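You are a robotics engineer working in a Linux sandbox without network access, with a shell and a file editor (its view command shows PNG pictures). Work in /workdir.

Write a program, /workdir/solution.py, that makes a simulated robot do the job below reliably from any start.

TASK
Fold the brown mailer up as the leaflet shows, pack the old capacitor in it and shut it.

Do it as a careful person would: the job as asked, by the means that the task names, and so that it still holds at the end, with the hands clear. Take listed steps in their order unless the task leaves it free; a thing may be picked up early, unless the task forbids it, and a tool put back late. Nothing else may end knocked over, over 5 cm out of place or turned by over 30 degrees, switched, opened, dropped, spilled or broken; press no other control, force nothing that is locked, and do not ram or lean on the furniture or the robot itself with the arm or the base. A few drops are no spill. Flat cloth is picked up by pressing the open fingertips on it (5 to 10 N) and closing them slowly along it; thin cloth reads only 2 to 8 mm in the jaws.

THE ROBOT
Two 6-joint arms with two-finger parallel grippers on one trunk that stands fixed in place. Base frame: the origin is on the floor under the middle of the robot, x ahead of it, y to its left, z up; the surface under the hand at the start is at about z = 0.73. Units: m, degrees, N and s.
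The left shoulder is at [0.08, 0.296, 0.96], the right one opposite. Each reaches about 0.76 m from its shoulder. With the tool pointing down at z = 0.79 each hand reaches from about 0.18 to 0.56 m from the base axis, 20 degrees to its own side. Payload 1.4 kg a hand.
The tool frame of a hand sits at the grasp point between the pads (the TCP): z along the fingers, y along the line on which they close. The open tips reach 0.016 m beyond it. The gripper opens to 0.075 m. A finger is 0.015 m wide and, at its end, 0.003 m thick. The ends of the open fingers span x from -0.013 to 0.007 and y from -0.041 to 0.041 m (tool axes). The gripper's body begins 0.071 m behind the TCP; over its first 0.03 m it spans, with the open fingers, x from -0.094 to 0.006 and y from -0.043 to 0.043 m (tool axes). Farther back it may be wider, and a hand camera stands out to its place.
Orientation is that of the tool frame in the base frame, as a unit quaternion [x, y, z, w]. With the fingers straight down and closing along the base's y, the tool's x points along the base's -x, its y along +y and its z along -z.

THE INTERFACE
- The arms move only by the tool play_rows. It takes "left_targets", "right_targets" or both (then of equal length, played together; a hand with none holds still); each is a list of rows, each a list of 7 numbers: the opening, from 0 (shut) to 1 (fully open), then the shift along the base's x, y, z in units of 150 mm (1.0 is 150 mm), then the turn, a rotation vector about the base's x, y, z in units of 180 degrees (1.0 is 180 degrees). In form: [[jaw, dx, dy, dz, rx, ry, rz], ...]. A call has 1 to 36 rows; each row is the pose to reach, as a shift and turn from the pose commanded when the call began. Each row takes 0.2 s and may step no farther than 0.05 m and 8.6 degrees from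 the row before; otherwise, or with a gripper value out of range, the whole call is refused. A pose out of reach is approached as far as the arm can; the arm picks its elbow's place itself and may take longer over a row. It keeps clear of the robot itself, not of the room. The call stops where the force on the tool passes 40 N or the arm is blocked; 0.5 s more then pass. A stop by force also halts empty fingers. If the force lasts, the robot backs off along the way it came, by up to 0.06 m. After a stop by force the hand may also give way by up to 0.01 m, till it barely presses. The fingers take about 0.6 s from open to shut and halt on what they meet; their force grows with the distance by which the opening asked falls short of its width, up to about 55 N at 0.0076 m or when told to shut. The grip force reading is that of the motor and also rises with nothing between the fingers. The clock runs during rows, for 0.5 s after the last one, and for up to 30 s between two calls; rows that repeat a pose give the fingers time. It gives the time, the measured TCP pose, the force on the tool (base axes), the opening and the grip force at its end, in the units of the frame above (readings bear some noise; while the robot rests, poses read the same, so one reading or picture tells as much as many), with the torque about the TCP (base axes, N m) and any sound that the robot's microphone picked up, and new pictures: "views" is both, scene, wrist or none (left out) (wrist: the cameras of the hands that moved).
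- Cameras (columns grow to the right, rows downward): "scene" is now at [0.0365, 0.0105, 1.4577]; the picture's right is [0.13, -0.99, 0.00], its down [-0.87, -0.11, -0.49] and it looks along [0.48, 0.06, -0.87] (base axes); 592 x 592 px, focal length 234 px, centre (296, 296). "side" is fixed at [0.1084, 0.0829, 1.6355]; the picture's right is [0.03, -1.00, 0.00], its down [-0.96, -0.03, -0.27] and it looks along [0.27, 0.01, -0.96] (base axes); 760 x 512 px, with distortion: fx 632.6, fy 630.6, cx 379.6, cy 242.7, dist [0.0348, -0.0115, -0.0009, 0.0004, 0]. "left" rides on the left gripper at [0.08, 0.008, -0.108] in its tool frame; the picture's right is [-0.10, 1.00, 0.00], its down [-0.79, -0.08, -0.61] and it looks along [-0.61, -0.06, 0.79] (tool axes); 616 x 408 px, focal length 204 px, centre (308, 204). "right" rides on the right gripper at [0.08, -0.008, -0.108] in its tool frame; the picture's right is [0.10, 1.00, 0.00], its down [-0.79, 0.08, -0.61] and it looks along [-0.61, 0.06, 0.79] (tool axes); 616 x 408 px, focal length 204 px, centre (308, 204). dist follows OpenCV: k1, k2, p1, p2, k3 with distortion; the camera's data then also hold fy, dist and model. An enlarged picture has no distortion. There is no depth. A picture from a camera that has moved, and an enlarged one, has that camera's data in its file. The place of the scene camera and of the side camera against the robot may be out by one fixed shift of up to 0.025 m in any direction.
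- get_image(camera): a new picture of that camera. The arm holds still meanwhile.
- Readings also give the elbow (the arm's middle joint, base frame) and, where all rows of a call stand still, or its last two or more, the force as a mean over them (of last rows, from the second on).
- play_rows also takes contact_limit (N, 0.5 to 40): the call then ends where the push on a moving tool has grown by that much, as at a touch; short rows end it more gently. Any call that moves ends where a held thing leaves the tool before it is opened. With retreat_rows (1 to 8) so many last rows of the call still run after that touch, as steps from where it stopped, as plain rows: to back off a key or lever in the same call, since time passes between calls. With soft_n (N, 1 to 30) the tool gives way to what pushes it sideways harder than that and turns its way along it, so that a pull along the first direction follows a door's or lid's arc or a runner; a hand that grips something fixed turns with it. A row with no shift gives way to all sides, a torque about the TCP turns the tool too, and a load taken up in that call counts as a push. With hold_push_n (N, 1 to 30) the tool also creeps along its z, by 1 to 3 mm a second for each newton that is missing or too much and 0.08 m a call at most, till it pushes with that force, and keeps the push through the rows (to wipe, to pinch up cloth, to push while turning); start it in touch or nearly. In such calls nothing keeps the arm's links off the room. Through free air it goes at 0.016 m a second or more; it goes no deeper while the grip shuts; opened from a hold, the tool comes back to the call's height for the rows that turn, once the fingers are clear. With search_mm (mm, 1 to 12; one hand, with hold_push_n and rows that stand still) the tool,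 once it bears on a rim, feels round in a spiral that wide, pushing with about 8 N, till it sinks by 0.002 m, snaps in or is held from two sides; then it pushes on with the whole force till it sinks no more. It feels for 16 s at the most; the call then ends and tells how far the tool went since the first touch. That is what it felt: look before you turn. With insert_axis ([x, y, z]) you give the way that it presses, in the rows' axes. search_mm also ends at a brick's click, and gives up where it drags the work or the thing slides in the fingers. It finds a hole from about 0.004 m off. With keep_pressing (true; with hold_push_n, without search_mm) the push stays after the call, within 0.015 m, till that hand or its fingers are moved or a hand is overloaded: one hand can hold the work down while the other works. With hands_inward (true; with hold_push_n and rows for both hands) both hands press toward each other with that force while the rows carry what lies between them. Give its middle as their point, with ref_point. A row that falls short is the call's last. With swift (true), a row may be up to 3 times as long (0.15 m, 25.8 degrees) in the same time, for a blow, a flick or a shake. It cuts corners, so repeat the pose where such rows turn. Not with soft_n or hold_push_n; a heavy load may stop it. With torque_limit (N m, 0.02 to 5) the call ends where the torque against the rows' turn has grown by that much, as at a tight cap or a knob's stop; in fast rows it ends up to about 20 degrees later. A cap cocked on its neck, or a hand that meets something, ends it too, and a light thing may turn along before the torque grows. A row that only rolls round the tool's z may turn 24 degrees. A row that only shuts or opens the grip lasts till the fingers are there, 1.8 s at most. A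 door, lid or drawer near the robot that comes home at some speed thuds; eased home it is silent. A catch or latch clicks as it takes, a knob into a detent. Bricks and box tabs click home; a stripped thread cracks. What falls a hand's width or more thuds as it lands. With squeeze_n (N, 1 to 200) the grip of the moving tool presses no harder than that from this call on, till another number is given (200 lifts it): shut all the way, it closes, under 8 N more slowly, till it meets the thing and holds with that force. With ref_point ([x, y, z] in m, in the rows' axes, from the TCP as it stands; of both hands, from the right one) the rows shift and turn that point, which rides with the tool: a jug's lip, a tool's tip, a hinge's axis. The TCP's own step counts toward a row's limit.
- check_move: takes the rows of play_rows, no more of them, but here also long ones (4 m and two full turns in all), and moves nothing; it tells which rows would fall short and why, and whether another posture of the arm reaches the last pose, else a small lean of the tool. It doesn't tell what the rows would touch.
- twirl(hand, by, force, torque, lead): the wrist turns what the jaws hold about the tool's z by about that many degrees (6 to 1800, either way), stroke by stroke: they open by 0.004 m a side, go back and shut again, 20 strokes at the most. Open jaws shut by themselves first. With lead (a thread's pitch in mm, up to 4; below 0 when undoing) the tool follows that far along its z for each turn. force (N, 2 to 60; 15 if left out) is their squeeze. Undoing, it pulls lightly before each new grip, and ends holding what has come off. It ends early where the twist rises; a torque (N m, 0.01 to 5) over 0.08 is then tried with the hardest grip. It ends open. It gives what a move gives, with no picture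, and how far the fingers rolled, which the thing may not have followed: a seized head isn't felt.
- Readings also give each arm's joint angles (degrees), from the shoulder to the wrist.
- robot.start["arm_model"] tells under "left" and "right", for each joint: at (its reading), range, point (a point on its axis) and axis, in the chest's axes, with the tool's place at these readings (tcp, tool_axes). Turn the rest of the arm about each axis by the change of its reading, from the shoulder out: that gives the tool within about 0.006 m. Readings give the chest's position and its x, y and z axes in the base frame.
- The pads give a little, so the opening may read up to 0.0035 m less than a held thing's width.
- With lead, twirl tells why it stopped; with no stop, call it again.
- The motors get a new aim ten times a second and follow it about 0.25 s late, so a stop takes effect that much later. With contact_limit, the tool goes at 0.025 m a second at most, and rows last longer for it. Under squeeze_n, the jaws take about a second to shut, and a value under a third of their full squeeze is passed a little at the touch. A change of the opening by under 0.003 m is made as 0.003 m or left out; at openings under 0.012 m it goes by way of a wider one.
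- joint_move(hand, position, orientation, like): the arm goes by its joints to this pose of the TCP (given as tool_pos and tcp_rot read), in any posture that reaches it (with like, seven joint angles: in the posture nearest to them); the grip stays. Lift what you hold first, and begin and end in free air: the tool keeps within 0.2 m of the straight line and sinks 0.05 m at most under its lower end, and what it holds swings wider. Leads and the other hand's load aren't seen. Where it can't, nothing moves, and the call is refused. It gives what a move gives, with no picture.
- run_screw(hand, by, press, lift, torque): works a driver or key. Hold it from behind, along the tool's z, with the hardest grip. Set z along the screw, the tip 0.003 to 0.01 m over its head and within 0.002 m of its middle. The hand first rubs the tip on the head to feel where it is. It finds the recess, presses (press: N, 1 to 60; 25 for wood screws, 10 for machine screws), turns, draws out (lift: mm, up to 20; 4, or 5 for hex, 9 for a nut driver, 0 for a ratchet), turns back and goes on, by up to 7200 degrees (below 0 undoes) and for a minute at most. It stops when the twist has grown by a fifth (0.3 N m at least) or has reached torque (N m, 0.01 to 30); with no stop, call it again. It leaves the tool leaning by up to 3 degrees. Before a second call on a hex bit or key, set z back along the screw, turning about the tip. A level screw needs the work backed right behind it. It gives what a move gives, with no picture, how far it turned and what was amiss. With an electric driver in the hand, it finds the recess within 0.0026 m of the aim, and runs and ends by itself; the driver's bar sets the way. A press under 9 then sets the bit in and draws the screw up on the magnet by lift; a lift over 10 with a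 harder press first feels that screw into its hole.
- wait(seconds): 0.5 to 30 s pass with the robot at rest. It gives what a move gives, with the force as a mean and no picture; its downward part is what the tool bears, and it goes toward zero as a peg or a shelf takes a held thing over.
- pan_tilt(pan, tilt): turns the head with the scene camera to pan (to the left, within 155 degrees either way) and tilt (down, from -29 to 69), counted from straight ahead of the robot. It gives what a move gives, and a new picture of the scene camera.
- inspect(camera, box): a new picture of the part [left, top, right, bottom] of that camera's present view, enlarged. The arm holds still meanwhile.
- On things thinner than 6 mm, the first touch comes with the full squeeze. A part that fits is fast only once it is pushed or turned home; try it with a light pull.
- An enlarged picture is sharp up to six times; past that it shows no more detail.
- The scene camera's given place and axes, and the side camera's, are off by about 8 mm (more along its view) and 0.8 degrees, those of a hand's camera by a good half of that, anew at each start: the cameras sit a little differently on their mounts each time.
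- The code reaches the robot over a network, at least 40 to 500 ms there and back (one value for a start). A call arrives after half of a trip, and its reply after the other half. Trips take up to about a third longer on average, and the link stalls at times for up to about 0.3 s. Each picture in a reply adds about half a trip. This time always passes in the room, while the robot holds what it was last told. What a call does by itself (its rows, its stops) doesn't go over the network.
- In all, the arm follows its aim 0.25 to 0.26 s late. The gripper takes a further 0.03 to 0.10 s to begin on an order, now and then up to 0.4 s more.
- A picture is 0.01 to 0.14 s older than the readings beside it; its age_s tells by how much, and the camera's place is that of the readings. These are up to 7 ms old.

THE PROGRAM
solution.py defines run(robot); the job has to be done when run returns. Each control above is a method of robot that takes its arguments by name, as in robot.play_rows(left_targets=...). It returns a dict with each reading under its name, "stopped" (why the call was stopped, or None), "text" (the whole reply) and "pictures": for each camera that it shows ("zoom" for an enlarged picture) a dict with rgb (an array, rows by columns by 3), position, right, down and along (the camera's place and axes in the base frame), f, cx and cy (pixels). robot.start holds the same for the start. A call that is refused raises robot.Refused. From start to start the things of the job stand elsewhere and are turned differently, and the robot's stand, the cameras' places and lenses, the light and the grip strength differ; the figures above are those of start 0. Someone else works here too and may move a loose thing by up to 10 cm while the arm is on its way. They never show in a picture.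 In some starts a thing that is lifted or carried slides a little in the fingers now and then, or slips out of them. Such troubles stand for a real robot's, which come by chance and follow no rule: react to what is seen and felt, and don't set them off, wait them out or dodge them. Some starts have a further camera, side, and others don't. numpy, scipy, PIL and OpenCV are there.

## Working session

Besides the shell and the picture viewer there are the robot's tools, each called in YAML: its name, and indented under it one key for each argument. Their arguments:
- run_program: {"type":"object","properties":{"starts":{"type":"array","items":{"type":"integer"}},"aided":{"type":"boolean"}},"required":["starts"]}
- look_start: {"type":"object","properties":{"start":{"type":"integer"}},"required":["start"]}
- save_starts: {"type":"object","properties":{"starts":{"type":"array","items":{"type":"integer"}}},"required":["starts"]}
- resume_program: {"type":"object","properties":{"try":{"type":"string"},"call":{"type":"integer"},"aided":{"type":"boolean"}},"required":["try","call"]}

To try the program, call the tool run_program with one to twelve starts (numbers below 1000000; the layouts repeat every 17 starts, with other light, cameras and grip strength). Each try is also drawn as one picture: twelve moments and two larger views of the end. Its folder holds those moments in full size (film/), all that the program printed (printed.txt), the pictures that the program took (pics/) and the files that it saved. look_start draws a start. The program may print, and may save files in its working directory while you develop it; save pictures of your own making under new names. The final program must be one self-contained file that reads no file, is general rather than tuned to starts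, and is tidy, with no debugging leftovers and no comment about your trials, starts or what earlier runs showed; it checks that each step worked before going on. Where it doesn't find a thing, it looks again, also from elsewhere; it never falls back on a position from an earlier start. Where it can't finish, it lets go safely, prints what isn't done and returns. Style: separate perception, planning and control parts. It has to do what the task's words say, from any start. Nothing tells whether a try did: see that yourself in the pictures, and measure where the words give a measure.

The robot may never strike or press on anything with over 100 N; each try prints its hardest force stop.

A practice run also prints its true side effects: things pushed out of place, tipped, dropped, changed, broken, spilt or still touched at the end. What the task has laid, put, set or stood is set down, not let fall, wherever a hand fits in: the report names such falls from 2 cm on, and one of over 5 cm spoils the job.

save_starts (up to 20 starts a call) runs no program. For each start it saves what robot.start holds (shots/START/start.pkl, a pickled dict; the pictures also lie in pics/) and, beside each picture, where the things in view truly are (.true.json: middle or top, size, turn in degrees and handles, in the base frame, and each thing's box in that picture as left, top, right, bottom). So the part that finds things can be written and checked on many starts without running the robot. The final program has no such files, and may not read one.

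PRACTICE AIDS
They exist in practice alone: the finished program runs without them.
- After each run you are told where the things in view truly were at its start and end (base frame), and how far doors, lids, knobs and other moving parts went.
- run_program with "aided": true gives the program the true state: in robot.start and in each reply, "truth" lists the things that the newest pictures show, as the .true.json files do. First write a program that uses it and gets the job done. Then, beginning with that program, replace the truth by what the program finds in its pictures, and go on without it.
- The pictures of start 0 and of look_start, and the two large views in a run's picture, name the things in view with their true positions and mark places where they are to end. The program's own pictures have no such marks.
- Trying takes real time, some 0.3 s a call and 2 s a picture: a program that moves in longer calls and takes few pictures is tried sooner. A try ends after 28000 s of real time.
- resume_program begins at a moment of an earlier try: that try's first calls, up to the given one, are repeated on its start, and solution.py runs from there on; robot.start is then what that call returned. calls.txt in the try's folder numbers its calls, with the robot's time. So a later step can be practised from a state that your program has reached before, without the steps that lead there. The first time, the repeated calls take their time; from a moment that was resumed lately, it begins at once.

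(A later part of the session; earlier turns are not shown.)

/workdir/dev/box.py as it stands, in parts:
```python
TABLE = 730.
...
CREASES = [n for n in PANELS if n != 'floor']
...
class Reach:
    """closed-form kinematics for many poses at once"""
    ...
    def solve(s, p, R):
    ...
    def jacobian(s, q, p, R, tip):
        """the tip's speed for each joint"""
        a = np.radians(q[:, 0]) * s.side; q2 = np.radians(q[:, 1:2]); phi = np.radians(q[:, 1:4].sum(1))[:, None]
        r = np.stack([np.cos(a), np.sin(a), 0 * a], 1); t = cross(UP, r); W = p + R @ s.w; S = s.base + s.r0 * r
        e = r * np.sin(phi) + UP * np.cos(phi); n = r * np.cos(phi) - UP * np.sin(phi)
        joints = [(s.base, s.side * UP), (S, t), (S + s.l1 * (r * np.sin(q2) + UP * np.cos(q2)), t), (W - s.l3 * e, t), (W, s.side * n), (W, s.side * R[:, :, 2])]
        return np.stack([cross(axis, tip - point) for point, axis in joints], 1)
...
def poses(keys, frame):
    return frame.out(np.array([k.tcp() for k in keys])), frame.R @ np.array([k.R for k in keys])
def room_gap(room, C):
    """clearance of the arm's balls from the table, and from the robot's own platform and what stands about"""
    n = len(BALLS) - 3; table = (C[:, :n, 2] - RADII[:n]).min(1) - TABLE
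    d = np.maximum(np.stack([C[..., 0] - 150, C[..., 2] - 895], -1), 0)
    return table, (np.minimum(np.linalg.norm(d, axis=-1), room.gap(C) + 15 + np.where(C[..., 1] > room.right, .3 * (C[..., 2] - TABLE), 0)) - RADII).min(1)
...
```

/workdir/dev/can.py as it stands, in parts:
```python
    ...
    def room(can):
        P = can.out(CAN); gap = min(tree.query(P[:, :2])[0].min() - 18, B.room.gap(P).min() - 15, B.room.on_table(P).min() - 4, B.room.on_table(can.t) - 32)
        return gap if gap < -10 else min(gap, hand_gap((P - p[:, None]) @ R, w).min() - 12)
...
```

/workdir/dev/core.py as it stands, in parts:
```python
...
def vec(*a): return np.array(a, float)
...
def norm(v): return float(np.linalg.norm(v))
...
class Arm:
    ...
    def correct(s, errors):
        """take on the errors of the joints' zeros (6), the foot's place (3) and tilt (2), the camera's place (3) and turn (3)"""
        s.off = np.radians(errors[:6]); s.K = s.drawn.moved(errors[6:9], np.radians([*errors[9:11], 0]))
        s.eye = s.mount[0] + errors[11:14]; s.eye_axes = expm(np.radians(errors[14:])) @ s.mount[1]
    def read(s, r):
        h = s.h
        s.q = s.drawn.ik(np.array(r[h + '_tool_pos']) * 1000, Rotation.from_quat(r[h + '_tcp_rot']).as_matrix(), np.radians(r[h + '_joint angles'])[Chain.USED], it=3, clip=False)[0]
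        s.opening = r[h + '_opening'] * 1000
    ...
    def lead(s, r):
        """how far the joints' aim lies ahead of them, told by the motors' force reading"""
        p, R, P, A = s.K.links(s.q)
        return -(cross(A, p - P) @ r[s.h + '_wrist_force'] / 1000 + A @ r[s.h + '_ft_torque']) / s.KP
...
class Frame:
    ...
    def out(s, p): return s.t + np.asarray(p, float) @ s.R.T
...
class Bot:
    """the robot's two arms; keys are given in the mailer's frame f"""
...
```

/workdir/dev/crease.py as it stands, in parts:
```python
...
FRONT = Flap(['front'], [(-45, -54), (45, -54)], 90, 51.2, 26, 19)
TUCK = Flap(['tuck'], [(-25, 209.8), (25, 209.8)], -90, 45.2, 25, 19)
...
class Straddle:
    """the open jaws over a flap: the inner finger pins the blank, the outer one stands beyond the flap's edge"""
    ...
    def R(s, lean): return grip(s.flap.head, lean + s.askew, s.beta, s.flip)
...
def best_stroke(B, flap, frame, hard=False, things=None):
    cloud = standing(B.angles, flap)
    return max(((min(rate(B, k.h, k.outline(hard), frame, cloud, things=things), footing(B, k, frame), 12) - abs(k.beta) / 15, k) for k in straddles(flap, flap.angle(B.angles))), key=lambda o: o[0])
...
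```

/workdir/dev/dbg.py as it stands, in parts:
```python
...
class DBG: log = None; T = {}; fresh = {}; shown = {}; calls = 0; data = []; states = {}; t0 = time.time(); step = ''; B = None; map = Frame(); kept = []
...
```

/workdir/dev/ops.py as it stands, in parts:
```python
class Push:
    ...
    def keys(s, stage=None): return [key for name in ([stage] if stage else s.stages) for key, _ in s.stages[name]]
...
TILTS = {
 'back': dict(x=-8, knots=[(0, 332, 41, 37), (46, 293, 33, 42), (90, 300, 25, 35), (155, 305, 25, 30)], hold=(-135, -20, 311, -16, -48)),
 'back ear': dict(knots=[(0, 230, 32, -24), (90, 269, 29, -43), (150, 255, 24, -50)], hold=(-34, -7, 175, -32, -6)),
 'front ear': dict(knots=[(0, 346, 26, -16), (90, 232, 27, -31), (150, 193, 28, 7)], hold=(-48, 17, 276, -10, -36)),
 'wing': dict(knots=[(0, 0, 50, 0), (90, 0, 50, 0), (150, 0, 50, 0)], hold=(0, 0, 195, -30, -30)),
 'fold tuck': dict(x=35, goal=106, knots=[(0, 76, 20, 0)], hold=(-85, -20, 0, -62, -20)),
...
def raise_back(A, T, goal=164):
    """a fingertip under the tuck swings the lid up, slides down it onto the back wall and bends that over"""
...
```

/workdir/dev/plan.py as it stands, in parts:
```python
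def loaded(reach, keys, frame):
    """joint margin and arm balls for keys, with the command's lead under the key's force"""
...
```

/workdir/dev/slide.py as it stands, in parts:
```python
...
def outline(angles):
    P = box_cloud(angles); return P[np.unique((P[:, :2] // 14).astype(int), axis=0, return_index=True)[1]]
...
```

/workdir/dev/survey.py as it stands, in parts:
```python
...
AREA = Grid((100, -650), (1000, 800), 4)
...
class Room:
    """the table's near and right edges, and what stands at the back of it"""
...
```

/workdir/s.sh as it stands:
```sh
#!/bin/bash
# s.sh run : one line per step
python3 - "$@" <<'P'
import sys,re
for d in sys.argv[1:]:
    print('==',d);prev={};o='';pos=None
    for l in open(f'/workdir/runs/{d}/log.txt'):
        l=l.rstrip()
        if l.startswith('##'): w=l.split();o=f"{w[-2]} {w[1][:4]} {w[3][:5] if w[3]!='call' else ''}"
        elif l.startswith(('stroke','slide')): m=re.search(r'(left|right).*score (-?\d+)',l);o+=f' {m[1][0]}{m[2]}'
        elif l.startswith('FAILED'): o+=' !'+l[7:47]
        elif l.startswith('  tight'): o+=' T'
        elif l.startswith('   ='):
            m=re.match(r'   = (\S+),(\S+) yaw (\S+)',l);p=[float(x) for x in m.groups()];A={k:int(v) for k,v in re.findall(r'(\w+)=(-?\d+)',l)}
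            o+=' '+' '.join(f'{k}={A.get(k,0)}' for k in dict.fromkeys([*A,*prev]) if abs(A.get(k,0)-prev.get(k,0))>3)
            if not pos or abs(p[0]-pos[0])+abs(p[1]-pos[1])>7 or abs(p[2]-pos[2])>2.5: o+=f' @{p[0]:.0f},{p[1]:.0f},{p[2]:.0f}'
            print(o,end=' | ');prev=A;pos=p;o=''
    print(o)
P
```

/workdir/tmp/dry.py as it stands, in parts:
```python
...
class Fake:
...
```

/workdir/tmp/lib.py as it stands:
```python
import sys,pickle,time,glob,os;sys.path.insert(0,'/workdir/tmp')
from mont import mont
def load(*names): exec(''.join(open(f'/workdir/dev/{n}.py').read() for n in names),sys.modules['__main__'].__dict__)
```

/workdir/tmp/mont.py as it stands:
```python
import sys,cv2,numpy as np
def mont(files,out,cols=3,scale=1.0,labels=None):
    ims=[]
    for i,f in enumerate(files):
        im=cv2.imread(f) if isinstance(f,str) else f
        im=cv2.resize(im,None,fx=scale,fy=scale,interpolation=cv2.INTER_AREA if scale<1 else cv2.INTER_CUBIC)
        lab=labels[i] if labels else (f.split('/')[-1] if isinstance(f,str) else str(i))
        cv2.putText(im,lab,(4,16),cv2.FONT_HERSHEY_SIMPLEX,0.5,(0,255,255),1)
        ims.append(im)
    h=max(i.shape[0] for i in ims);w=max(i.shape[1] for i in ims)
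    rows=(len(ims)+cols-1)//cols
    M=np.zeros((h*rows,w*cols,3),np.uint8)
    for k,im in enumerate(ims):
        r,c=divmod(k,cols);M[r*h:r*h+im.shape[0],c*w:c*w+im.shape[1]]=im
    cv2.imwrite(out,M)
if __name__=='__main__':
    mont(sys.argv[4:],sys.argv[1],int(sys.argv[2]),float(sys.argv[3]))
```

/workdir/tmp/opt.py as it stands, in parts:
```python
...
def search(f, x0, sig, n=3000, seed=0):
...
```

```bash
cd /workdir; tail -qn1 runs/076_*/printed.txt | cut -c1-100; for r in 076_start1 076_start12 076_start2; do echo == $r; awk '/^##/{p=index($0,"rolling")>0} p' runs/$r/log.txt | cut -c1-110 | grep -v "hold p\|  in p" | head -64; done
```

```text
t 569 real 609 dict_values([1, 15, 2]) fw=1 bw=0 l=0 tf=0 rfe=-0 rbe=0 row=-0 rwt=0 riw=-0 rlw=0 lfe
t 1158 real 1627 dict_values([1, 5, 5, 5, 1, 6, 2, 3]) fw=88 bw=89 l=-1 tf=32 rfe=89 rbe=89 row=89 r
t 956 real 1361 dict_values([1, 4, 2, 4, 1, 4, 1, 2, 2, 5]) fw=90 bw=89 l=-1 tf=31 rfe=90 rbe=90 row
t 1208 real 1958 dict_values([3, 5, 4, 2, 1, 4, 3, 7, 1]) fw=90 bw=88 l=-8 tf=26 rfe=89 rbe=89 row=9
t 1426 real 2070 dict_values([1, 5, 11, 5, 1, 5, 5, 1, 4]) fw=74 bw=85 l=-1 tf=30 rfe=87 rbe=87 row=
t 704 real 905 dict_values([1, 4, 11, 4, 1]) fw=96 bw=176 l=-1 tf=-51 rfe=-17 rbe=-27 row=-3 rwt=-2 
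== 076_start1
## rolling the sides call 423 @961
   push p 69,-10,69 e 4,-4,-4 F -3,1,-5 w 50 | rfe=90 rbe=90 row=90 rwt=6 riw=78 @980
   roll p 69,-9,53 e 7,-3,-6 F -3,2,-9 w 50 | rfe=88 rbe=88 row=83 rwt=9 riw=110 @984
   wipe p 61,-16,46 e -14,-5,13 F 3,5,-14 w 51 | rbe=98 row=89 riw=113 @986
   squeeze p 79,-17,25 e -2,-6,-6 F 1,0,-3 w 17 | bw=79 rfe=90 rbe=90 row=91 rwt=36 riw=127 @988
   rock p 82,-19,42 e -3,-8,11 F 1,2,-4 w 10 | rwt=61 riw=118 low=6 box 0,0,12 y0 t6 @996
   open p 84,-19,34 e -1,-8,-3 F 7,2,0 w 51 | rwt=56 riw=122 low=3 box 0,0,6 y0 t3 @998
   turn p 84,-10,34 e 0,1,1 F 7,0,0 w 59 | rwt=59 riw=120 box 2,6,5 y4 t2 @1002
   press p 94,39,58 e 2,0,-1 F 6,-1,-1 w 59 | low=-0 box 3,5,1 y2 t0 @1004
   press p 91,41,58 e 0,1,1 F 5,-1,-10 w 59 | rwt=61 riw=118 box 3,5,1 y2 t0 @1005
   press p 91,41,58 e 0,1,3 F 3,0,-21 w 60 | rwt=67 riw=113 box 3,5,1 y2 t0 @1006
   press p 90,41,58 e -1,2,4 F 2,0,-24 w 60 | rwt=71 riw=109 box 3,5,1 y2 t0 @1007
   press p 91,41,53 e 0,1,-1 F 2,-1,-26 w 60 | bw=83 rwt=79 riw=100 box 3,5,1 y2 t0 @1008
   press p 89,41,53 e -2,2,-1 F 3,-1,-29 w 60 | fw=88 rwt=85 riw=96 box 3,5,1 y2 t0 @1009
   out p 83,2,123 e 0,-2,-2 F 0,-1,1 w 59 | rwt=88 riw=92 box 3,5,2 y2 t0 @1013
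   = 423,9 yaw -86.9 can 445,-308,730 180 fw=93 bw=90 tf=32 rfe=89 rbe=89 row=89 rwt=88 riw=92 lfe=88 lbe=82 l
## rolling the sides call 473 @1069
   push p -76,-10,75 e -3,-4,-7 F 0,-3,0 w 50 | lfe=90 lbe=90 low=90 lwt=11 liw=47 @1089
   roll p -66,-14,48 e -5,-8,-11 F -3,-3,1 w 50 | low=82 liw=113 @1093
   wipe p -72,-20,27 e 3,-9,-5 F -8,-1,1 w 51 | low=91 lwt=16 liw=139 @1094
   squeeze p -82,-22,19 e -1,-11,-12 F -2,-3,2 w 11 | lwt=45 liw=128 @1096
   rock p -84,-20,38 e 1,-9,7 F -1,0,0 w 11 | rwt=94 riw=87 lwt=64 liw=115 box -1,1,12 y-1 t6 @1106
   open p -84,-20,27 e 1,-9,-10 F -8,-1,3 w 50 | lwt=58 liw=122 box -1,1,8 y-1 t4 @1108
   up p -85,-17,41 e 0,-6,-8 F -8,-2,5 w 50 |  box -4,2,16 y-2 t9 @1109
   turn p -79,10,45 e 6,21,3 F -7,-9,12 w 45 |  box 0,13,14 y-9 t8 @1113
   press p -94,45,71 e -2,19,12 F -6,-9,5 w 45 |  box 0,13,14 y-9 t8 @1114
   press p -96,49,58 e -4,23,1 F -3,-12,1 w 45 |  box 1,14,7 y-10 t3 @1115
   press p -99,49,48 e -8,22,-7 F 0,-13,-7 w 46 |  box 1,13,1 y-10 t0 @1116
   press p -99,49,49 e -8,23,-5 F 1,-12,-11 w 46 | lwt=59 box 1,13,1 y-10 t0 @1118
   press p -100,49,47 e -8,22,-7 F 1,-12,-14 w 46 |  box 1,13,1 y-10 t0 @1118
   press p -100,49,46 e -8,23,-8 F 1,-12,-17 w 46 |  box 1,13,1 y-10 t0 @1120
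   press p -100,49,46 e -9,23,-8 F 2,-12,-18 w 46 |  box 1,13,1 y-10 t0 @1120
   out p -97,1,118 e -13,10,-7 F 3,-8,7 w 44 | rlw=-2 lwt=49 liw=124 box -14,-20,42 y-4 t21 @1127
   = 349,210 yaw 175.7 can 445,-308,730 180 fw=88 bw=89 tf=32 rfe=89 rbe=89 row=89 rwt=93 riw=86 rlw=-22 lfe=8
## rolling the sides call 510 @1140
  tight {'in': '-25,99,135,-51,-42', 'push': '-2,73,155,-51,-19', 'roll': '12,73,173,-51,5', 'wipe': '17,81,18
FAILED the right hand cannot reach [292. 265. 811.]
end
== 076_start12
## rolling the sides call 334 @737
   push p 68,-9,70 e 2,-3,-4 F -2,1,-5 w 50 | rbe=90 row=90 rwt=7 riw=69 @756
   roll p 69,-8,52 e 7,-2,-7 F -1,0,-5 w 50 | rwt=11 riw=107 @760
   wipe p 71,-13,39 e -4,-2,6 F 4,3,-8 w 50 | rwt=16 riw=129 @762
   squeeze p 80,-13,36 e -1,-2,5 F 0,1,-7 w 12 | rfe=92 rwt=37 riw=126 @764
   rock p 86,-13,36 e 1,-2,5 F 0,0,0 w 12 | rwt=59 riw=120 @772
   open p 83,-13,34 e -2,-2,-3 F 7,1,0 w 51 | rwt=56 riw=122 @774
   turn p 83,-13,31 e 0,-2,-3 F 7,0,1 w 58 | rwt=59 @779
   press p 92,36,62 e 0,-1,3 F 7,0,-2 w 58 | riw=120 @780
   press p 91,37,61 e 0,-1,4 F 5,0,-10 w 58 | rwt=60 box 2,1,1 y-0 t0 @781
   press p 93,37,62 e 2,-1,7 F 3,1,-21 w 59 | rwt=67 riw=113 box 2,1,1 y-0 t0 @782
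   press p 94,36,58 e 3,-1,4 F 2,1,-24 w 59 | bw=82 rwt=72 riw=107 box 2,1,1 y-0 t0 @784
   press p 94,37,59 e 3,0,5 F 2,1,-28 w 59 | rwt=80 riw=100 box 2,1,1 y-0 t0 @784
   out p 83,1,124 e 0,-1,-1 F 0,-1,2 w 58 | rwt=87 riw=93 box 2,1,2 y-0 t0 @788
   = 431,2 yaw -90.6 can 476,-360,730 -60 fw=88 bw=87 tf=32 rfe=90 rbe=89 row=89 rwt=87 riw=93 lfe=88 lbe=85 l
## rolling the sides call 384 @839
   push p -74,-11,76 e -1,-5,-6 F 3,1,-3 w 50 | lfe=90 lbe=90 low=90 lwt=10 liw=46 @859
   roll p -68,-10,53 e -6,-4,-7 F 1,1,-7 w 50 | lwt=14 liw=102 @863
   wipe p -74,-16,33 e 1,-5,1 F -5,2,-7 w 51 | liw=139 @865
   squeeze p -83,-16,31 e -2,-5,0 F 0,1,-6 w 10 | lwt=41 liw=130 @866
   rock p -85,-16,34 e 0,-5,3 F 0,0,1 w 12 | rwt=92 riw=88 lwt=74 liw=106 box 0,0,5 y-0 t2 @876
   open p -85,-16,33 e 0,-5,-4 F -7,0,2 w 51 | rwt=95 riw=86 lwt=66 liw=114 box -1,1,5 y-0 t2 @878
   up p -84,-16,37 e 1,-5,-7 F -7,-1,5 w 51 |  box -1,1,7 y-0 t3 @879
   turn p -84,-8,38 e 0,3,1 F -6,-1,3 w 54 | lwt=64 liw=116 box -2,4,6 y-4 t3 @884
   press p -96,37,63 e -5,3,4 F -6,-1,-1 w 54 |  box -2,5,5 y-4 t2 @884
   press p -97,39,58 e -5,5,1 F -4,-2,-8 w 54 | lwt=72 liw=108 box -2,5,1 y-4 t0 @886
   press p -95,38,58 e -4,4,3 F -2,-1,-20 w 53 | lwt=83 liw=97 box -2,5,1 y-4 t0 @887
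   out p -82,-4,122 e 1,-3,-3 F 0,-1,1 w 52 |  box -2,5,2 y-4 t0 @891
   = 434,3 yaw -93.4 can 476,-360,730 -60 fw=88 bw=87 tf=32 rfe=90 rbe=90 row=90 rwt=95 riw=85 lfe=90 lbe=90 l
== 076_start2
## rolling the sides call 355 @734
   push p 75,-9,81 e -1,-3,-4 F -2,0,-2 w 50 | rfe=93 rbe=91 row=91 rwt=8 riw=36 @752
   roll p 65,-9,54 e 3,-3,-5 F -1,1,-6 w 50 | rfe=90 rwt=14 riw=95 @756
   wipe p 68,-16,41 e -7,-5,8 F 4,3,-10 w 51 | rbe=90 riw=122 @757
   squeeze p 67,-15,33 e -14,-4,2 F 2,0,-4 w 23 | rwt=22 @759
   rock p 84,-14,34 e -1,-3,3 F 0,-1,0 w 12 | rwt=56 @768
   open p 80,-16,34 e -5,-5,-3 F 8,0,1 w 50 | rwt=43 riw=122 @769
   turn p 82,-15,35 e 2,-4,1 F 7,1,0 w 58 | bw=80 rwt=47 box 2,0,1 y0 t0 @773
   press p 92,34,59 e 1,-3,0 F 7,0,-1 w 57 | rwt=49 box 2,0,1 y0 t0 @774
   press p 90,35,57 e -1,-2,0 F 5,-1,-9 w 58 | rwt=51 box 2,0,1 y0 t0 @775
   press p 90,35,56 e -1,-2,1 F 3,0,-20 w 58 | rwt=56 riw=116 box 2,0,1 y0 t0 @776
   press p 90,35,52 e -1,-2,-2 F 3,0,-23 w 58 | rwt=61 riw=112 box 2,0,1 y0 t0 @777
   press p 89,35,53 e -2,-2,-1 F 2,0,-26 w 58 | bw=81 rwt=64 riw=109 box 2,0,1 y0 t0 @778
   press p 88,35,53 e -3,-2,-1 F 3,0,-30 w 59 | rwt=66 riw=106 box 2,0,1 y0 t0 @779
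   press p 89,36,52 e -2,-1,-2 F 1,0,-30 w 59 | row=89 rwt=73 riw=100 box 2,0,1 y0 t0 @780
   out p 85,0,125 e 2,-2,0 F -1,-1,2 w 57 | rfe=85 rbe=82 row=52 rwt=39 riw=72 box 2,0,2 y0 t0 @783
   = 411,11 yaw -90.0 can 508,-348,730 -148 fw=90 bw=82 tf=27 rfe=85 rbe=82 row=52 rwt=39 riw=72 lfe=86 lbe=80
## rolling the sides call 405 @828
   push p 61,-1,51 e -4,5,14 F -3,4,-11 w 50 | fw=92 rfe=134 rbe=88 row=78 rwt=42 riw=75 @846
   roll p 58,3,51 e -9,9,16 F 1,3,-9 w 50 | rwt=38 riw=78 @849
   wipe p 60,-4,49 e -15,7,17 F 4,3,-11 w 50 | fw=89 rfe=120 row=74 @850
   squeeze p 63,-2,47 e -18,9,16 F 0,2,-10 w 33 | fw=93 rfe=129 row=84 rwt=1 riw=115 @852
   rock p 82,-1,57 e -3,10,26 F 0,2,-12 w 8 | rfe=114 rwt=25 riw=96 @861
   open p 147,-27,36 e 62,-16,-1 F 0,0,-1 w 50 | fw=90 rfe=87 rbe=82 row=41 rwt=21 riw=73 @863
   turn p 201,-25,39 e 53,-14,3 F 0,0,-1 w 53 | rwt=23 riw=80 @868
   press p 203,12,51 e 50,-24,-8 F 1,0,-2 w 53 | rwt=21 riw=73 @869
   press p 194,-10,21 e 41,-46,-36 F 1,0,-2 w 53 | row=40 rwt=24 riw=82 @870
   press p 193,-8,21 e 39,-43,-34 F 0,-1,-13 w 55 |  @872
   press p 192,-7,21 e 38,-43,-33 F 0,-2,-16 w 55 |  @872
   press p 193,-9,20 e 39,-44,-34 F 0,-3,-19 w 55 |  @873
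   press p 191,-9,20 e 38,-44,-34 F 1,-3,-22 w 55 |  @874
   press p 192,-8,20 e 38,-44,-34 F -1,-4,-22 w 55 |  @875
   out p 145,-1,127 e 0,-1,2 F 0,-1,1 w 56 | row=52 rwt=21 riw=72 box -1,2,2 y1 t0 @879
   = 413,12 yaw -89.1 can 508,-348,730 -148 fw=90 bw=87 tf=27 rfe=87 rbe=82 row=52 rwt=21 riw=72 lfe=86 lbe=80
## rolling the sides call 438 @889
   push p 64,-5,50 e 1,1,3 F -2,3,-9 w 50 | bw=91 rfe=89 rbe=124 row=83 rwt=30 riw=88 @904
   roll p 59,-3,49 e -5,3,6 F 0,3,-10 w 50 | rbe=125 rlw=-1 @907
   wipe p 61,-10,47 e -14,1,15 F 4,4,-11 w 50 | rbe=113 row=80 rwt=28 riw=92 @908
   squeeze p 63,-9,44 e -18,2,13 F 1,2,-9 w 29 | bw=92 l=-0 rbe=117 row=89 rwt=-6 riw=126 rlw=-5 @910
   rock p 82,-13,38 e -3,-2,7 F 0,0,-2 w 11 | rwt=69 riw=111 low=4 box -1,-2,7 y0 t4 @918
   open p 83,-16,34 e -2,-5,-3 F 7,1,1 w 51 | rwt=58 riw=121 box 1,-2,5 y0 t2 @920
   turn p 84,-13,31 e 1,-2,-3 F 7,0,1 w 57 | low=1 box 3,0,4 y1 t1 @924
   press p 93,35,56 e 2,-3,-3 F 7,-1,-1 w 57 |  box 3,-1,1 y1 t0 @924
   press p 91,35,54 e -1,-2,-3 F 5,0,-10 w 57 | rwt=72 riw=108 box 3,-1,1 y1 t0 @926
   press p 90,36,53 e -1,-2,-2 F 3,0,-21 w 58 | rwt=87 riw=94 box 3,-1,1 y1 t0 @927
   out p 81,-2,125 e -3,-4,0 F 0,0,1 w 57 |  box 3,-1,2 y1 t0 @930
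   = 412,9 yaw -88.2 can 508,-348,730 -148 fw=90 bw=91 tf=27 rfe=90 rbe=90 row=90 rwt=86 riw=94 lfe=86 lbe=80 
## rolling the sides call 484 @980
   push p -76,-12,77 e -3,-6,-5 F 8,4,-13 w 50 | lfe=90 lbe=90 low=90 lwt=8 liw=42 @998
   roll p -70,-8,54 e -8,-2,-5 F 4,3,-13 w 50 | low=88 lwt=13 liw=101 @1001
   wipe p -74,-15,35 e 1,-4,2 F -5,2,-8 w 51 | low=91 liw=140 @1003
   squeeze p -80,-18,24 e 1,-7,-7 F -3,-2,1 w 12 | lwt=39 liw=131 @1005
   rock p -84,-20,37 e 1,-9,6 F -1,1,0 w 11 | rwt=94 riw=87 lwt=66 liw=114 box -1,-3,10 y-2 t5 @1014
   open p -84,-19,33 e 1,-8,-4 F -8,-1,5 w 50 | lwt=59 liw=120 box -2,-2,8 y-2 t4 @1016
   up p -84,-19,36 e 1,-8,-7 F -8,-2,8 w 50 |  box -2,-2,10 y-2 t5 @1016
   turn p -82,-8,36 e 2,3,-1 F -6,-1,7 w 55 |  box -1,3,9 y-5 t5 @1020
   press p -98,40,61 e -6,5,2 F -5,-4,4 w 55 |  box 0,4,7 y-6 t4 @1021
   press p -97,42,50 e -6,8,-7 F -3,-7,-1 w 55 |  box 0,4,2 y-7 t0 @1022
   press p -98,42,50 e -7,8,-5 F -1,-6,-12 w 55 |  box 0,4,1 y-7 t0 @1024
   press p -100,42,47 e -8,7,-7 F 0,-6,-15 w 55 |  box 0,4,1 y-7 t0 @1024
   press p -99,42,48 e -8,8,-6 F 1,-6,-19 w 55 |  box 0,4,1 y-7 t0 @1025
   press p -98,43,48 e -7,9,-6 F 0,-6,-22 w 55 |  box 0,4,1 y-7 t0 @1026
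   press p -99,43,48 e -7,9,-6 F 1,-6,-23 w 55 | lwt=61 box 0,4,1 y-7 t0 @1027
   out p -93,-3,122 e -10,-2,-3 F 2,-2,4 w 53 | lfe=87 lbe=86 low=52 lwt=33 liw=75 box 0,0,19 y-4 t11 @1031
```

```bash
cd /workdir; ./s.sh 076_start4 076_start5 076_start1 | cut -c1-1900; grep -h "^room\|^park \|^parking" runs/076_*/log.txt
```

```text
== 076_start4
  @404,347,-131 | 60 movi capac  | 79 curl flap l2 fw=25 | 92 curl flap l2 fw=59 | 105 slid maile l10  @419,212,-109 | 117 curl flap l10 riw=24 | 130 curl flap l11 liw=26 | 143 slid maile l10  @423,108,-149 | 155 rais front r3 fw=71 | 166 rais front l-1 !stopped in row 3 (left hand): the force   @438,41,-156 | 179 slid maile l10  @429,86,-151 | 192 rais front r-2 !stopped in row 5 (right hand): the arm w fw=83 rfe=-14 lfe=-14 @439,49,-143 | 206 slid maile l10  | 217 slid maile l10  @429,83,-149 | 229 rais front r-0 !stopped in row 3 (right hand): the arm w fw=93 rfe=-38 lfe=-38 @434,52,-142 | 247 slid maile l10  | 257 slid maile l10  | 268 slid maile l10 fw=86 @430,82,-149 | 280 rais front r-1 fw=95 rfe=-42 lfe=-42 | 294 curl flap r-1 tf=30 | 307 rais back bw=89 rbe=-27 | 331 slid maile r9  | 341 slid maile r9 bw=82 @419,14,-88 | 353 fold ears lbe=88 | 370 fold ears lfe=87 | 388 fold ears bw=77 rbe=87 | 405 fold ears rfe=88 | 423 sett walls T bw=90 | 438 rais sides row=48 | 457 roll sides fw=87 bw=85 row=52 rwt=26 riw=75 @418,-25,-79 | 491 sett walls T !the right hand cannot reach [ 546. -157.  | 500 sett walls T !the right hand cannot reach [ 546. -157.  | 509 sett walls T !the right hand cannot reach [ 546. -157.  | 518 sett walls T !the right hand cannot reach [ 546. -157.  | 527 roll sides T !stopped in row 1 (right hand): the arm w rwt=30 riw=80 lbe=-28 low=5 llw=-7 @461,-10,-59 | 559 fold ears row=47 lfe=78 lbe=88 | 576 roll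 sides T fw=84 rwt=32 @463,-3,-57 | 609 roll sides T !stopped in row 3 (right hand): the force fw=74 row=20 rwt=14 riw=25 lfe=87 @472,-10,-56 | 
== 076_start5
  @504,256,-103 | 59 movi capac  | 78 curl flap l10 riw=26 | 91 curl flap l10 riw=49 | 104 slid maile l8  @412,76,-91 | 116 curl flap l11 liw=26 | 129 slid maile r8  @430,84,-150 | 141 rais front r-4 fw=17 @435,76,-149 | 157 rais front r-1 fw=38 | 170 rais front r3 fw=69 | 181 rais front r-0 !stopped in row 3 (right hand): the arm w fw=91 rfe=-37 lfe=-37 @445,41,-142 | 199 slid maile l10 fw=87 @427,82,-151 | 212 curl flap r0 tf=24 | 225 rais back fw=80 bw=93 rbe=-36 | 251 slid maile r7 T bw=97 rfe=-10 lbe=-35 @472,-8,-100 | 266 slid maile r7 fw=96 bw=79 tf=-52 rbe=-26 lfe=-13 @508,52,-86 | 277 slid maile l10 bw=-5 riw=37 lfe=-17 liw=20 @487,47,-88 | 288 slid maile l10 rfe=-17 @495,47,-88 | 299 slid maile l10 bw=175 @532,47,-89 | 309 slid maile l-2  @546,47,-88 | 320 slid maile l-2  @568,43,-86 | 
== 076_start1
  @527,273,144 | 59 movi capac  | 78 curl flap l9 riw=20 | 91 curl flap l9 riw=65 | 104 slid maile l10  @516,224,169 | 116 slid maile l9  @439,113,-127 | 128 curl flap l8 liw=26 | 141 slid maile l10  @438,52,-151 | 153 rais front r0 fw=26 | 166 rais front r1 fw=53 | 179 rais front r9 fw=72 | 190 rais front r2 rfe=-12 lfe=-12 @451,63,-154 | 211 slid maile l10 fw=83 @441,53,-150 | 222 rais front r2 fw=93 rfe=-40 lfe=-40 | 239 curl flap r-0 tf=6 | 252 curl flap r-0 tf=33 | 265 rais back bw=90 rbe=-26 | 290 slid maile r9 lbe=-26 @417,12,-89 | 302 fold ears lbe=82 | 319 fold ears lfe=88 | 337 fold ears rbe=87 riw=59 | 354 fold ears rfe=49 | 372 fold ears riw=52 | 389 fold ears rfe=87 | 406 rais sides row=48 riw=41 | 423 roll sides row=89 rwt=88 riw=92 @423,9,-87 | 454 rais sides low=48 | 473 roll sides fw=88 rwt=93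 riw=86 rlw=-22 lwt=33 liw=73 @349,210,176 | 510 roll sides T !the right hand cannot reach [292. 265. 8
room 192 -394 [([310.0, 50.0], -90), ([360.0, 75.0], -150), ([420.0, 0.0], -90)]
parking 12
park (0, 0, -1) [ 275. -300.] 240
room 300 -346 [([400.0, 0.0], -90), ([420.0, 50.0], -150), ([420.0, 0.0], -90)]
parking 3
park (0, 0, -1) [ 439. -312.] 180
room 252 -454 [([400.0, 0.0], -90), ([420.0, 50.0], -150), ([420.0, 0.0], -90)]
parking 15
park (0, 0, 1) [ 481. -360.] 300
room 204 -446 [([370.0, 0.0], -90), ([390.0, 50.0], -150), ([420.0, 0.0], -90)]
parking 13
park (0, 10, -1) [ 508. -352.] 210
parking 13
park (0, 10, -1) [ 508. -352.] 210
parking 13
park (0, 10, -1) [ 508. -352.] 210
room 252 -294 [([400.0, 46.0], -90), ([420.0, 96.0], -150), ([420.0, 0.0], -90)]
parking -5
park (-17, 10, 1) [ 286. -230.] 270
room 304 -298 [([400.0, 42.0], -90), ([420.0, 92.0], -150), ([420.0, 0.0], -90)]
parking 0
park (0, -20, 1) [ 503. -264.] 0
```

```bash
cd /workdir; cat tmp/dry.py; awk '/^##/{p=index($0,"front wall")>0} p' runs/076_start4/log.txt | cut -c1-120 | sed -n 16,75p
```

```text
# dry run of the job against a perfect fake robot: tmp/dry.py start...
from lib import *
import json, io
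load(*'core box see survey plan crease slide push can ops calib job dbg'.split())
LAY={0:(.35,.159,-133,.317,-.072),1:(.527,.273,144,.43,-.101),2:(.372,.198,178,.529,-.173)}
class Fake:
    class Refused(Exception): pass
    def __init__(s,st):
        s.start=st; s.K={h:Chain(st,h) for h in HANDS}; s.q={h:np.radians(st[h+'_joint angles'])[Chain.USED] for h in HANDS}; s.t=0; s.w=dict(left=.075,right=.075); s.thing=0
    def rep(s):
        r=dict(text='click',stopped=None,time_s=s.t); s.t+=.7
        for h in HANDS:
            p,R=s.K[h].fk(s.q[h]); r[h+'_tool_pos']=p/1000; r[h+'_tcp_rot']=Rotation.from_matrix(R).as_quat(); r[h+'_joint angles']=np.insert(np.degrees(s.q[h]),2,0); r[h+'_opening']=max(s.w[h],.0518 if h=='right' and ('capac' in DBG.step) else .003); r[h+'_grasp_force']=0
        return r
    def joint_move(s,hand,position,orientation,like):
        s.q[hand]=s.K[hand].ik(np.array(position)*1000,Rotation.from_quat(orientation).as_matrix(),np.radians(like)[Chain.USED])[0]; s.t+=2; return s.rep()
    def play_rows(s,**k):
        for h in HANDS:
            p0,R0=s.K[h].fk(s.q[h])
            for row in k.get(h+'_targets',[]):
                row=np.array(row); s.t+=.2; s.w[h]=row[0]*.075; s.q[h],e=s.K[h].ik(p0+row[1:4]*150,expm(row[4:]*np.pi)@R0,s.q[h])
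                if e>1: debug('LIMIT',h,np.degrees(s.q[h]).round())
        return s.rep()
    def __getattr__(s,n): return lambda **k:s.rep()
def show(*a): pass
def say(*a): pass
def can_from_hand(B): return B.can
def sense(B):
    home(B,B.busy); home(B)
    if 'sliding' in DBG.step: B.f=Frame(B.f.t+np.r_[rng.normal(0,6,2),0],B.f.yaw+rng.normal(0,2))
    elif B.phase==1: B.f=Frame(B.f.t+np.r_[rng.normal(0,1.5,2),0],B.f.yaw+rng.normal(-.7,1))
    A=B.angles
    if 'curling' in DBG.step or 'front wall' in DBG.step:
        for flap in list(INNER.values())+[FRONT,TUCK]:
            if flap.creases[-1] in B.loose: A[flap.creases[-1]]-=4*(flap.angle(A)<40)
    if 'the lid' in DBG.step: A['lid']=91
    B.loose=set(); debug(f'   = {fmt(B.f.t[:2])} yaw {B.f.yaw:.1f} can {fmt(B.can.t)}', ' '.join(f'{SHORT[k]}={a:.0f}' for k, a in B.angles.items() if abs(a) > 2))
def calibrate(B):
    for h in HANDS:
        e=rng.normal(0,1,17)*vec(.2,.2,.2,2,1.5,2,0,3,3,.3,.3,3,3,3,.3,.3,.3); e[6]=3.9*e[3]; a=B.A[h]; a.correct(e); a.reach=Reach(a); a.resync(); B.jm(h,ASIDE[h].p,ASIDE[h].R)
    T={t['name'].replace('brown mailer','').strip():t for f in glob.glob(f'/workdir/shots/{sid}/pics/*.true.json') for t in json.load(open(f))['things']}
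    DBG.T.update(T); B.f=true_frame(T); B.can=true_can(); DBG.T.clear()
    pic=B.r.start['pictures']['scene']; V=View(pic,*camera_of(pic)); near,right,leaf=ROOMS[sid]
    B.room=Room(near,right,(AREA.x>leaf)&(AREA.y>-100)); B.stations=stations(B); debug('room',near,right,[(f.t[:2].round().tolist(), f.yaw) for f in B.stations])
    for h in HANDS:
        for key in calibration_poses(B,h,7): move(B,h,key)
        move(B,h,ASIDE[h])
ROOMS=pickle.load(open('/workdir/tmp/rooms.pkl','rb'))
os.chdir('/workdir/tmp')
for sid in map(int,sys.argv[1:]):
    rng=np.random.default_rng(sid); DBG.log=open(f'/workdir/tmp/dry{sid}.txt','w'); DBG.t0=time.time(); DBG.step=''; print(sid,end=' ',flush=True)
    try: run(Fake(pickle.load(open(f'/workdir/shots/{sid}/start.pkl','rb'))))
    except Exception: print(traceback.format_exc()[-900:])
    top 122 w 47.8: w 46.0 gf 0.1 lean 40.4 d 48.6/54 z 9.7 fw=123
    to 145 w 31.0: w 30.6 gf 3.4 lean 41.2 d 47.4/54 z 9.5 fw=142 rfe=-17 lfe=-17
FAILED stopped in row 5 (right hand): the arm was blocked (hand on something outside); the commanded pose is now the mea
   = 439,49 yaw -143.0 can 290,-229,730 -89 fw=83 rfe=-14 riw=24 lfe=-14 liw=25 call 206
bring [420.  96.] -150 8
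## raising the front wall call 229 @501
stroke front 82->155 right [ 45. -54.] 20 -1 score -0
    top 132 w 39.0: w 38.2 gf 0.0 lean 40.7 d 49.2/54 z 10.4 fw=134
    to 145 w 31.0: w 29.9 gf 0.0 lean 41.1 d 48.8/54 z 9.8 fw=145 rfe=-25 lfe=-25
    to 155 w 24.1: w 22.8 gf 0.0 lean 43.0 d 43.4/54 z 8.4 fw=151 rfe=-44 lfe=-44
    to 165 w 15.8: w 15.2 gf 2.7 lean 44.5 d 38.4/54 z 8.9 fw=158 rfe=-66 lfe=-66
FAILED stopped in row 3 (right hand): the arm was blocked; the commanded pose is now the measured one
   = 434,52 yaw -142.4 can 290,-229,730 -89 fw=93 rfe=-38 riw=24 lfe=-38 liw=25 call 247
bring [420.  96.] -150 8
## raising the front wall call 280 @680
stroke front 86->155 right [ 45. -54.] 20 -1 score -1
    top 136 w 36.9: w 34.7 gf 0.0 lean 41.4 d 49.1/54 z 10.6 fw=139
    to 145 w 31.0: w 30.4 gf 0.0 lean 41.2 d 48.9/54 z 10.4 fw=145
    to 155 w 24.1: w 23.0 gf 0.1 lean 41.9 d 46.4/54 z 8.2 fw=155 rfe=-62 lfe=-62
    to 165 w 15.8: w 16.6 gf 9.5 lean 41.8 d 45.2/54 z 8.6 fw=161 rfe=-79 lfe=-79
    to 172 w 8.8: w 11.7 gf 13.3 lean 42.1 d 43.2/54 z 10.1 fw=164
   = 431,81 yaw -148.9 can 290,-229,730 -89 fw=95 rfe=-42 riw=23 lfe=-42 liw=24 call 294
```

```bash
cd /workdir; cat > tmp/p5.py <<'E'
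from lib import *
import json
src=open('/workdir/tmp/dry.py').read().split("os.chdir")[0]; exec(src)
sid=5; rng=np.random.default_rng(1); DBG.log=open('/dev/null','w')
st=pickle.load(open(f'/workdir/shots/{sid}/start.pkl','rb')); B=Bot(Fake(st)); B.room=Room(200,-400,AREA.x>900)
for yaw in (-120,-135,-150,-165,-180):
  print('yaw',yaw)
  for y in (0,25,50,75):
    o=''
    for x in (350,380,410,440):
        f=Frame(vec(x,y,TABLE),yaw); B.angles=dict.fromkeys(CREASES,0.); s0=best_stroke(B,FRONT,f)[0]; B.angles['front']=72; s1=best_stroke(B,FRONT,f,True)[0]; B.angles['front']=88; s2=best_stroke(B,TUCK,f)[0]; B.angles['tuck']=30
        P=raise_back(B.angles,TILTS['back']); s3=loaded(B.A['right'].reach,P.keys(),f)[1].min(); s4=loaded(B.A['left'].reach,[P.hold],f)[1].min()
        o+=f' | {x}: {s0:3.0f}{s1:3.0f}{s2:3.0f}{s3:4.0f}{s4:3.0f}'
    print(' y',y,o)
E
cd tmp; OMP_NUM_THREADS=1 timeout 500 python3 p5.py; python3 -c "
import pickle;print(pickle.load(open('/workdir/tmp/rooms.pkl','rb')))"
```

```text
yaw -120
 y 0  | 350:   6  6 -9 -30 25 | 380:   3  2-14 -40 26 | 410:   1  2-23 -50 26 | 440:   0 -3-27 -60 25
 y 25  | 350:   3  4 -9 -29 28 | 380:   2  1-13 -39 28 | 410:  -2  1-26 -49 28 | 440:  -1 -4-26 -59 27
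 y 50  | 350:  -0  2 -8 -29 30 | 380:   1 -0-14 -39 30 | 410:  -3 -2-26 -49 30 | 440:  -2 -4-26 -59 28
 y 75  | 350:  -1 -1 -7 -29 30 | 380:  -2 -1-19 -39 30 | 410:  -3 -4-25 -49 30 | 440:  -4 -4-27 -59 30
yaw -135
 y 0  | 350:   2  5  4   1 30 | 380:   1  2  1 -12 29 | 410:   0  2 -3 -19 27 | 440:  -1 -1 -8 -29 22
 y 25  | 350:  -1  4  4   3 27 | 380:  -0  3  2 -12 27 | 410:  -2  1 -2 -17 27 | 440:  -2  0-10 -27 22
 y 50  | 350:  -2  2  3   5 25 | 380:  -1  2  2 -12 25 | 410:  -1  1 -3 -16 25 | 440:  -2 -0-12 -26 22
 y 75  | 350:  -3  0  2   6 23 | 380:  -2  1  2 -12 23 | 410:  -1  0 -5 -15 23 | 440:  -1 -0-14 -25 22
yaw -150
 y 0  | 350:   2  2  2  14 23 | 380:   1  1  3  14 20 | 410:   0  4  1  14 14 | 440:  -1  3  1   6  8
 y 25  | 350:  -1  1  1  14 21 | 380:  -1  2  2  14 20 | 410:   1  1  1  15 14 | 440:   0  1  0   9  8
 y 50  | 350:  -3 -1  2  15 20 | 380:  -0  3  1  15 20 | 410:   1  2  2  15 14 | 440:   1  2 -0  11  8
 y 75  | 350:  -3 -1  2  17 19 | 380:  -2  2  0  16 19 | 410:  -2  1  1  14 14 | 440:  -2 -0 -1  11  7
yaw -165
 y 0  | 350:  -0  1  7  16 12 | 380:   4  3  5  16  5 | 410:   2  2  4  17 -6 | 440:  -2  1  0  16-20
 y 25  | 350:  -1  0  8  18 12 | 380:   1  4  7  17  5 | 410:  -0  3  2  16 -5 | 440:  -5 -0  1  14-20
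 y 50  | 350:   0  1  6  17 12 | 380:   4  3  4  15  5 | 410:   1  1  3  14 -5 | 440:  -2 -4  0  12-20
 y 75  | 350:   4  3  7  15 12 | 380:   1  0  5  13  4 | 410:  -0 -1  2  12 -6 | 440:   1 -2 -1  10-20
yaw -180
 y 0  | 350:   0  6  6  17-10 | 380:  -4  4  8  17-20 | 410:   1 -1  6  15-22 | 440:   0 -3  7  14-32
 y 25  | 350:   3  4  6  17 -8 | 380:   1 -0  7  15-20 | 410:   4 -1  5  14-21 | 440:   3 -3  5  12-31
 y 50  | 350:   2  0  7  15 -7 | 380:  -0 -3  6  13-20 | 410:   4  3  7  12-20 | 440:   2  0  5  10-30
 y 75  | 350:   5  2  4  12 -7 | 380:   3  0  6  12-20 | 410:   2  4  5  10-20 | 440:   5  2  4   8-30
{0: (np.int64(192), np.int64(-398), np.int64(622)), 1: (np.int64(300), np.int64(-346), np.int64(730)), 2: (np.int64(200), np.int64(-446), np.int64(630)), 3: (np.int64(252), np.int64(-346), np.int64(682)), 4: (np.int64(252), np.int64(-298), np.int64(682)), 5: (np.int64(304), np.int64(-298), np.int64(734)), 6: (np.int64(300), np.int64(-398), np.int64(730)), 7: (np.int64(200), np.int64(-398), np.int64(630)), 8: (np.int64(252), -398, np.int64(682)), 9: (np.int64(200), np.int64(-398), np.int64(630)), 10: (np.int64(304), np.int64(-346), np.int64(734)), 11: (np.int64(300), -398, np.int64(730)), 12: (np.int64(252), np.int64(-454), np.int64(682)), 13: (np.int64(300), np.int64(-346), np.int64(730)), 14: (np.int64(204), -398, np.int64(634)), 15: (np.int64(200), np.int64(-450), np.int64(630)), 16: (np.int64(300), -398, np.int64(730))}
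```

```bash
cd /workdir; cat > tmp/p6.py <<'E'
from lib import *
import json
src=open('/workdir/tmp/dry.py').read().split("os.chdir")[0]; exec(src)
DBG.log=open('/dev/null','w')
for run in ('076_start4','076_start5','076_start1','076_start2','076_start12'):
    D=pickle.load(open(f'/workdir/runs/{run}/states.pkl','rb')); B=Bot(Fake(D['start'])); S=list(D['states'].values())[0]
    for h,a in B.A.items(): a.correct(S['errors'][h]); a.reach=Reach(a)
    B.room.__dict__.update(S['room']); L=open(f'/workdir/runs/{run}/log.txt').read().split('\n##')
    for prev,cur in zip(L,L[1:]):
        m=re.search(r'stroke front (\d+)->(\d+) (\w+) \[ *(\S+) +(\S+)\] (\S+) (\S+)',cur); p=re.search(r'= (\S+),(\S+) yaw (\S+)',prev)
        if not m or int(m[1])<50 or not p: continue
        f=Frame(vec(float(p[1]),float(p[2]),TABLE),float(p[3])); k=Straddle(FRONT,m[3],vec(float(m[4]),-54,0),int(m[6]),int(m[7]),int(m[1])); keys=k.outline(int(m[2])>150)[-1:]
        reach=B.A[k.h].reach; pp,R=poses(keys,f); q,mm,C=reach.solve(pp,R); F=np.array([x.F for x in keys])@f.R.T; J=reach.jacobian(q,pp,R,f.out(np.array([x.p for x in keys]))); lead=(J*F[:,None]).sum(2)/1000*(1/Arm.KP+Arm.FLEX)
        print(run[9:],m[1],m[2],m[3][0],m[4],m[6],m[7],p[1],p[2],'q',q[0].round(),'elbow',round(q[0,2]-np.degrees(reach.bend)),'lead',np.degrees(lead[0]).round(),round(norm((J*lead[...,None]).sum(1))),'table',room_gap(B.room,C)[0].round(),'FAIL'+cur.split('FAILED')[1][28:70] if 'FAILED' in cur else '')
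E
cd tmp; OMP_NUM_THREADS=1 timeout 500 python3 p6.py
```

```text
4 59 140 r 45. 30 -1 423 108 q [ 40.  50. 103. -14.  62.  31.] elbow 89 lead [-2.  9.  5. 17. 14. -5.] 193 table [47.] 
4 71 155 l -45. 40 1 423 108 q [  44.   66.   77.   64.  138. -107.] elbow 64 lead [  1.   8.   2. -17. -24.  -7.] 146 table [2.] FAIL): the force on the tool passed its limit 
4 72 155 r 45. 20 -1 429 86 q [36. 52. 93.  6. 56. 23.] elbow 79 lead [-2. 11.  6. 13. 22. -7.] 218 table [55.] FAILd): the arm was blocked (hand on something
4 82 155 r 45. 20 -1 429 83 q [35. 53. 92.  8. 55. 20.] elbow 78 lead [-2. 11.  6. 11. 23. -7.] 212 table [55.] FAILd): the arm was blocked; the commanded pos
4 86 155 r 45. 20 -1 430 82 q [35. 53. 92.  7. 55. 21.] elbow 78 lead [-2. 11.  6. 12. 23. -7.] 212 table [55.] 
5 69 155 r 45. 20 -1 435 76 q [34. 52. 93.  7. 55. 20.] elbow 79 lead [-2. 11.  6. 11. 23. -7.] 210 table [55.] FAILd): the arm was blocked; the commanded pos
1 53 140 r 45. 20 -1 439 51 q [ 33.  50. 100.   2.  55.  20.] elbow 87 lead [-2.  8.  4.  8. 17. -5.] 149 table [52.] 
1 72 155 r 45. 20 -1 439 51 q [ 32.  49. 100.   4.  54.  19.] elbow 87 lead [-2. 10.  6. 11. 23. -7.] 196 table [55.] 
1 83 155 r 45. 20 -1 441 53 q [32. 49. 99.  4. 54. 19.] elbow 86 lead [-2. 10.  6. 10. 23. -7.] 197 table [55.] 
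2 54 140 r 45. 10 -1 388 43 q [ 37.  48. 100.  15.  52.  15.] elbow 86 lead [-1.  7.  4.  3. 19. -5.] 126 table [53.] 
2 72 155 r 45. 20 -1 389 43 q [ 36.  41. 114.  -4.  55.  21.] elbow 100 lead [-2.  9.  5. 12. 23. -7.] 184 table [55.] 
12 53 140 r 45. 20 -1 435 38 q [31. 51. 96.  7. 53. 17.] elbow 82 lead [-2.  8.  4.  7. 18. -5.] 147 table [52.] 
12 71 155 r 45. 20 -1 435 38 q [30. 51. 96.  9. 53. 16.] elbow 82 lead [-2. 10.  5.  9. 24. -7.] 193 table [55.] 
```

```bash
cd /workdir; ./s.sh 076_start0 | cut -c1-700; grep -n -B6 -m2 "FAILED" runs/076_start0/log.txt | cut -c1-130; grep -i -m3 "reach" runs/076_start0/calls.txt | cut -c1-400; sed -n 100,101p runs/076_start0/calls.txt | cut -c1-300; grep -B3 -A3 "not where" runs/076_start2/log.txt | cut -c1-150 | head -16; awk '/^##/{p=index($0,"packing")>0} p' runs/076_start12/log.txt | cut -c1-140 | head
```

```text
== 076_start0
  @350,159,-134 | 59 movi capac  | 78 curl flap l11 liw=23 | 91 curl flap l11 liw=57 | 107 slid maile l10  @308,55,-90 | 119 curl flap r-0 !a hand fell short of its aim  | 128 curl flap r-1 !a hand fell short of its aim  | 137 curl flap r-1 !a hand fell short of its aim  | 146 curl flap r-1 !a hand fell short of its aim  | 155 curl flap r-1 !a hand fell short of its aim  | 164 curl flap l-1 !a hand fell short of its aim  | 177 curl flap l-2 !a hand fell short of its aim  | 191 curl flap l-2 !a hand fell short of its aim  | 205 curl flap l-2 !a hand fell short of its aim  | 218 curl flap l-2 !a hand fell short of its aim  @316,159,-100 | 231 slid maile l9  @308,49,-90 | 244 curl flap r0 !a ha
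27-## sliding the mailer call 107 @215
28-slide ('top', -1) left [-148.    0.] 0 -1 score 10 to [310.  50.] -90
29-    grab: w 2.3 gf 28.9 lean -0.1 d 3.9/37 z 3.1 liw=88
30-   = 308,55 yaw -90.5 can 276,-296,730 -120 liw=57 call 119
31-## curling a flap call 119 @250
32-stroke ('top', 1) 0->0 right [148.   0.] -10 1 score -0
33:FAILED a hand fell short of its aim
34-   = 307,54 yaw -90.6 can 276,-296,730 -120 liw=57 call 128
35-## curling a flap call 128 @272
36-stroke ('top', 1) 0->0 right [148.   0.] -10 1 score -1
37:FAILED a hand fell short of its aim
100 206.4 s play_rows
101 207.6 s joint_move
parking 13
## moving the capacitor aside call 59 @91
park (0, 10, -1) [ 508. -352.] 210
FAILED the capacitor is not where it was
   = 372,198 yaw 178.4 can 534,-170,730 -155  call 69
parking 13
## moving the capacitor aside call 69 @104
park (0, 10, -1) [ 508. -352.] 210
FAILED the capacitor is not where it was
   = 372,198 yaw 178.4 can 534,-170,730 -155  call 79
parking 13
## moving the capacitor aside call 79 @117
## packing the capacitor call 414 @904
pack 180 (0, 0, 1) 9
over p -1,-12,92 e -1,-1,1 F 0,0,1 w 52 | bw=90 box -94,-38,7 y10 t6 @931
down p -5,-7,80 e -5,-8,53 F -1,6,-15 w 52 | bw=88 l=-8 box -94,-37,1 y9 t0 @934
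   = 408,106 yaw -87.5 can 441,-18,730 96 fw=90 bw=89 tf=31 rfe=90 rbe=90 row=90 rwt=94 riw=85 lfe=90 lbe=90 low=90 lwt=82 liw=98 call 432
## packing the capacitor call 432 @941
pack 180 (0, -30, -1) -11
FAILED the capacitor is out of reach
   = 408,106 yaw -87.5 can 441,-18,730 96 fw=90 bw=89 tf=31 rfe=90 rbe=90 row=90 rwt=94 riw=85 lfe=90 lbe=90 low=90 lwt=82 liw=98 call 438
## packing the capacitor call 438 @950
```

```bash
cd /workdir; ls runs/076_start2/pics | sed -n 30,60p | grep png | tr '\n' ' '; sed -n 60,70p runs/076_start2/calls.txt; cat tmp/lib.py
```

```text
038_zoom.png 042_zoom.png 045_zoom.png 049_zoom.png 053_zoom.png 056_zoom.png 060_zoom.png 063_zoom.png 071_zoom.png 072_zoom.png 073_zoom.png 077_zoom.png 083_zoom.png 084_zoom.png 085_zoom.png 089_zoom.png 60 97.2 s wait
61 97.4 s inspect
62 99.7 s play_rows
63 100.6 s joint_move
64 102.6 s play_rows
65 103.7 s wait
66 103.9 s inspect
67 104.1 s inspect
68 104.3 s inspect
69 109.0 s play_rows
70 110.2 s wait
import sys,pickle,time,glob,os;sys.path.insert(0,'/workdir/tmp')
from mont import mont
def load(*names): exec(''.join(open(f'/workdir/dev/{n}.py').read() for n in names),sys.modules['__main__'].__dict__)
```

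```bash
cd /workdir; python3 -c "
import cv2,numpy as np
I=[cv2.imread(f'runs/076_start2/pics/{n}_zoom.png') for n in ('063','077','089')]
I=[cv2.resize(i,(400,300)) for i in I];cv2.imwrite('tmp/a.png',np.hstack(I))"
```

```text
(no output)
```

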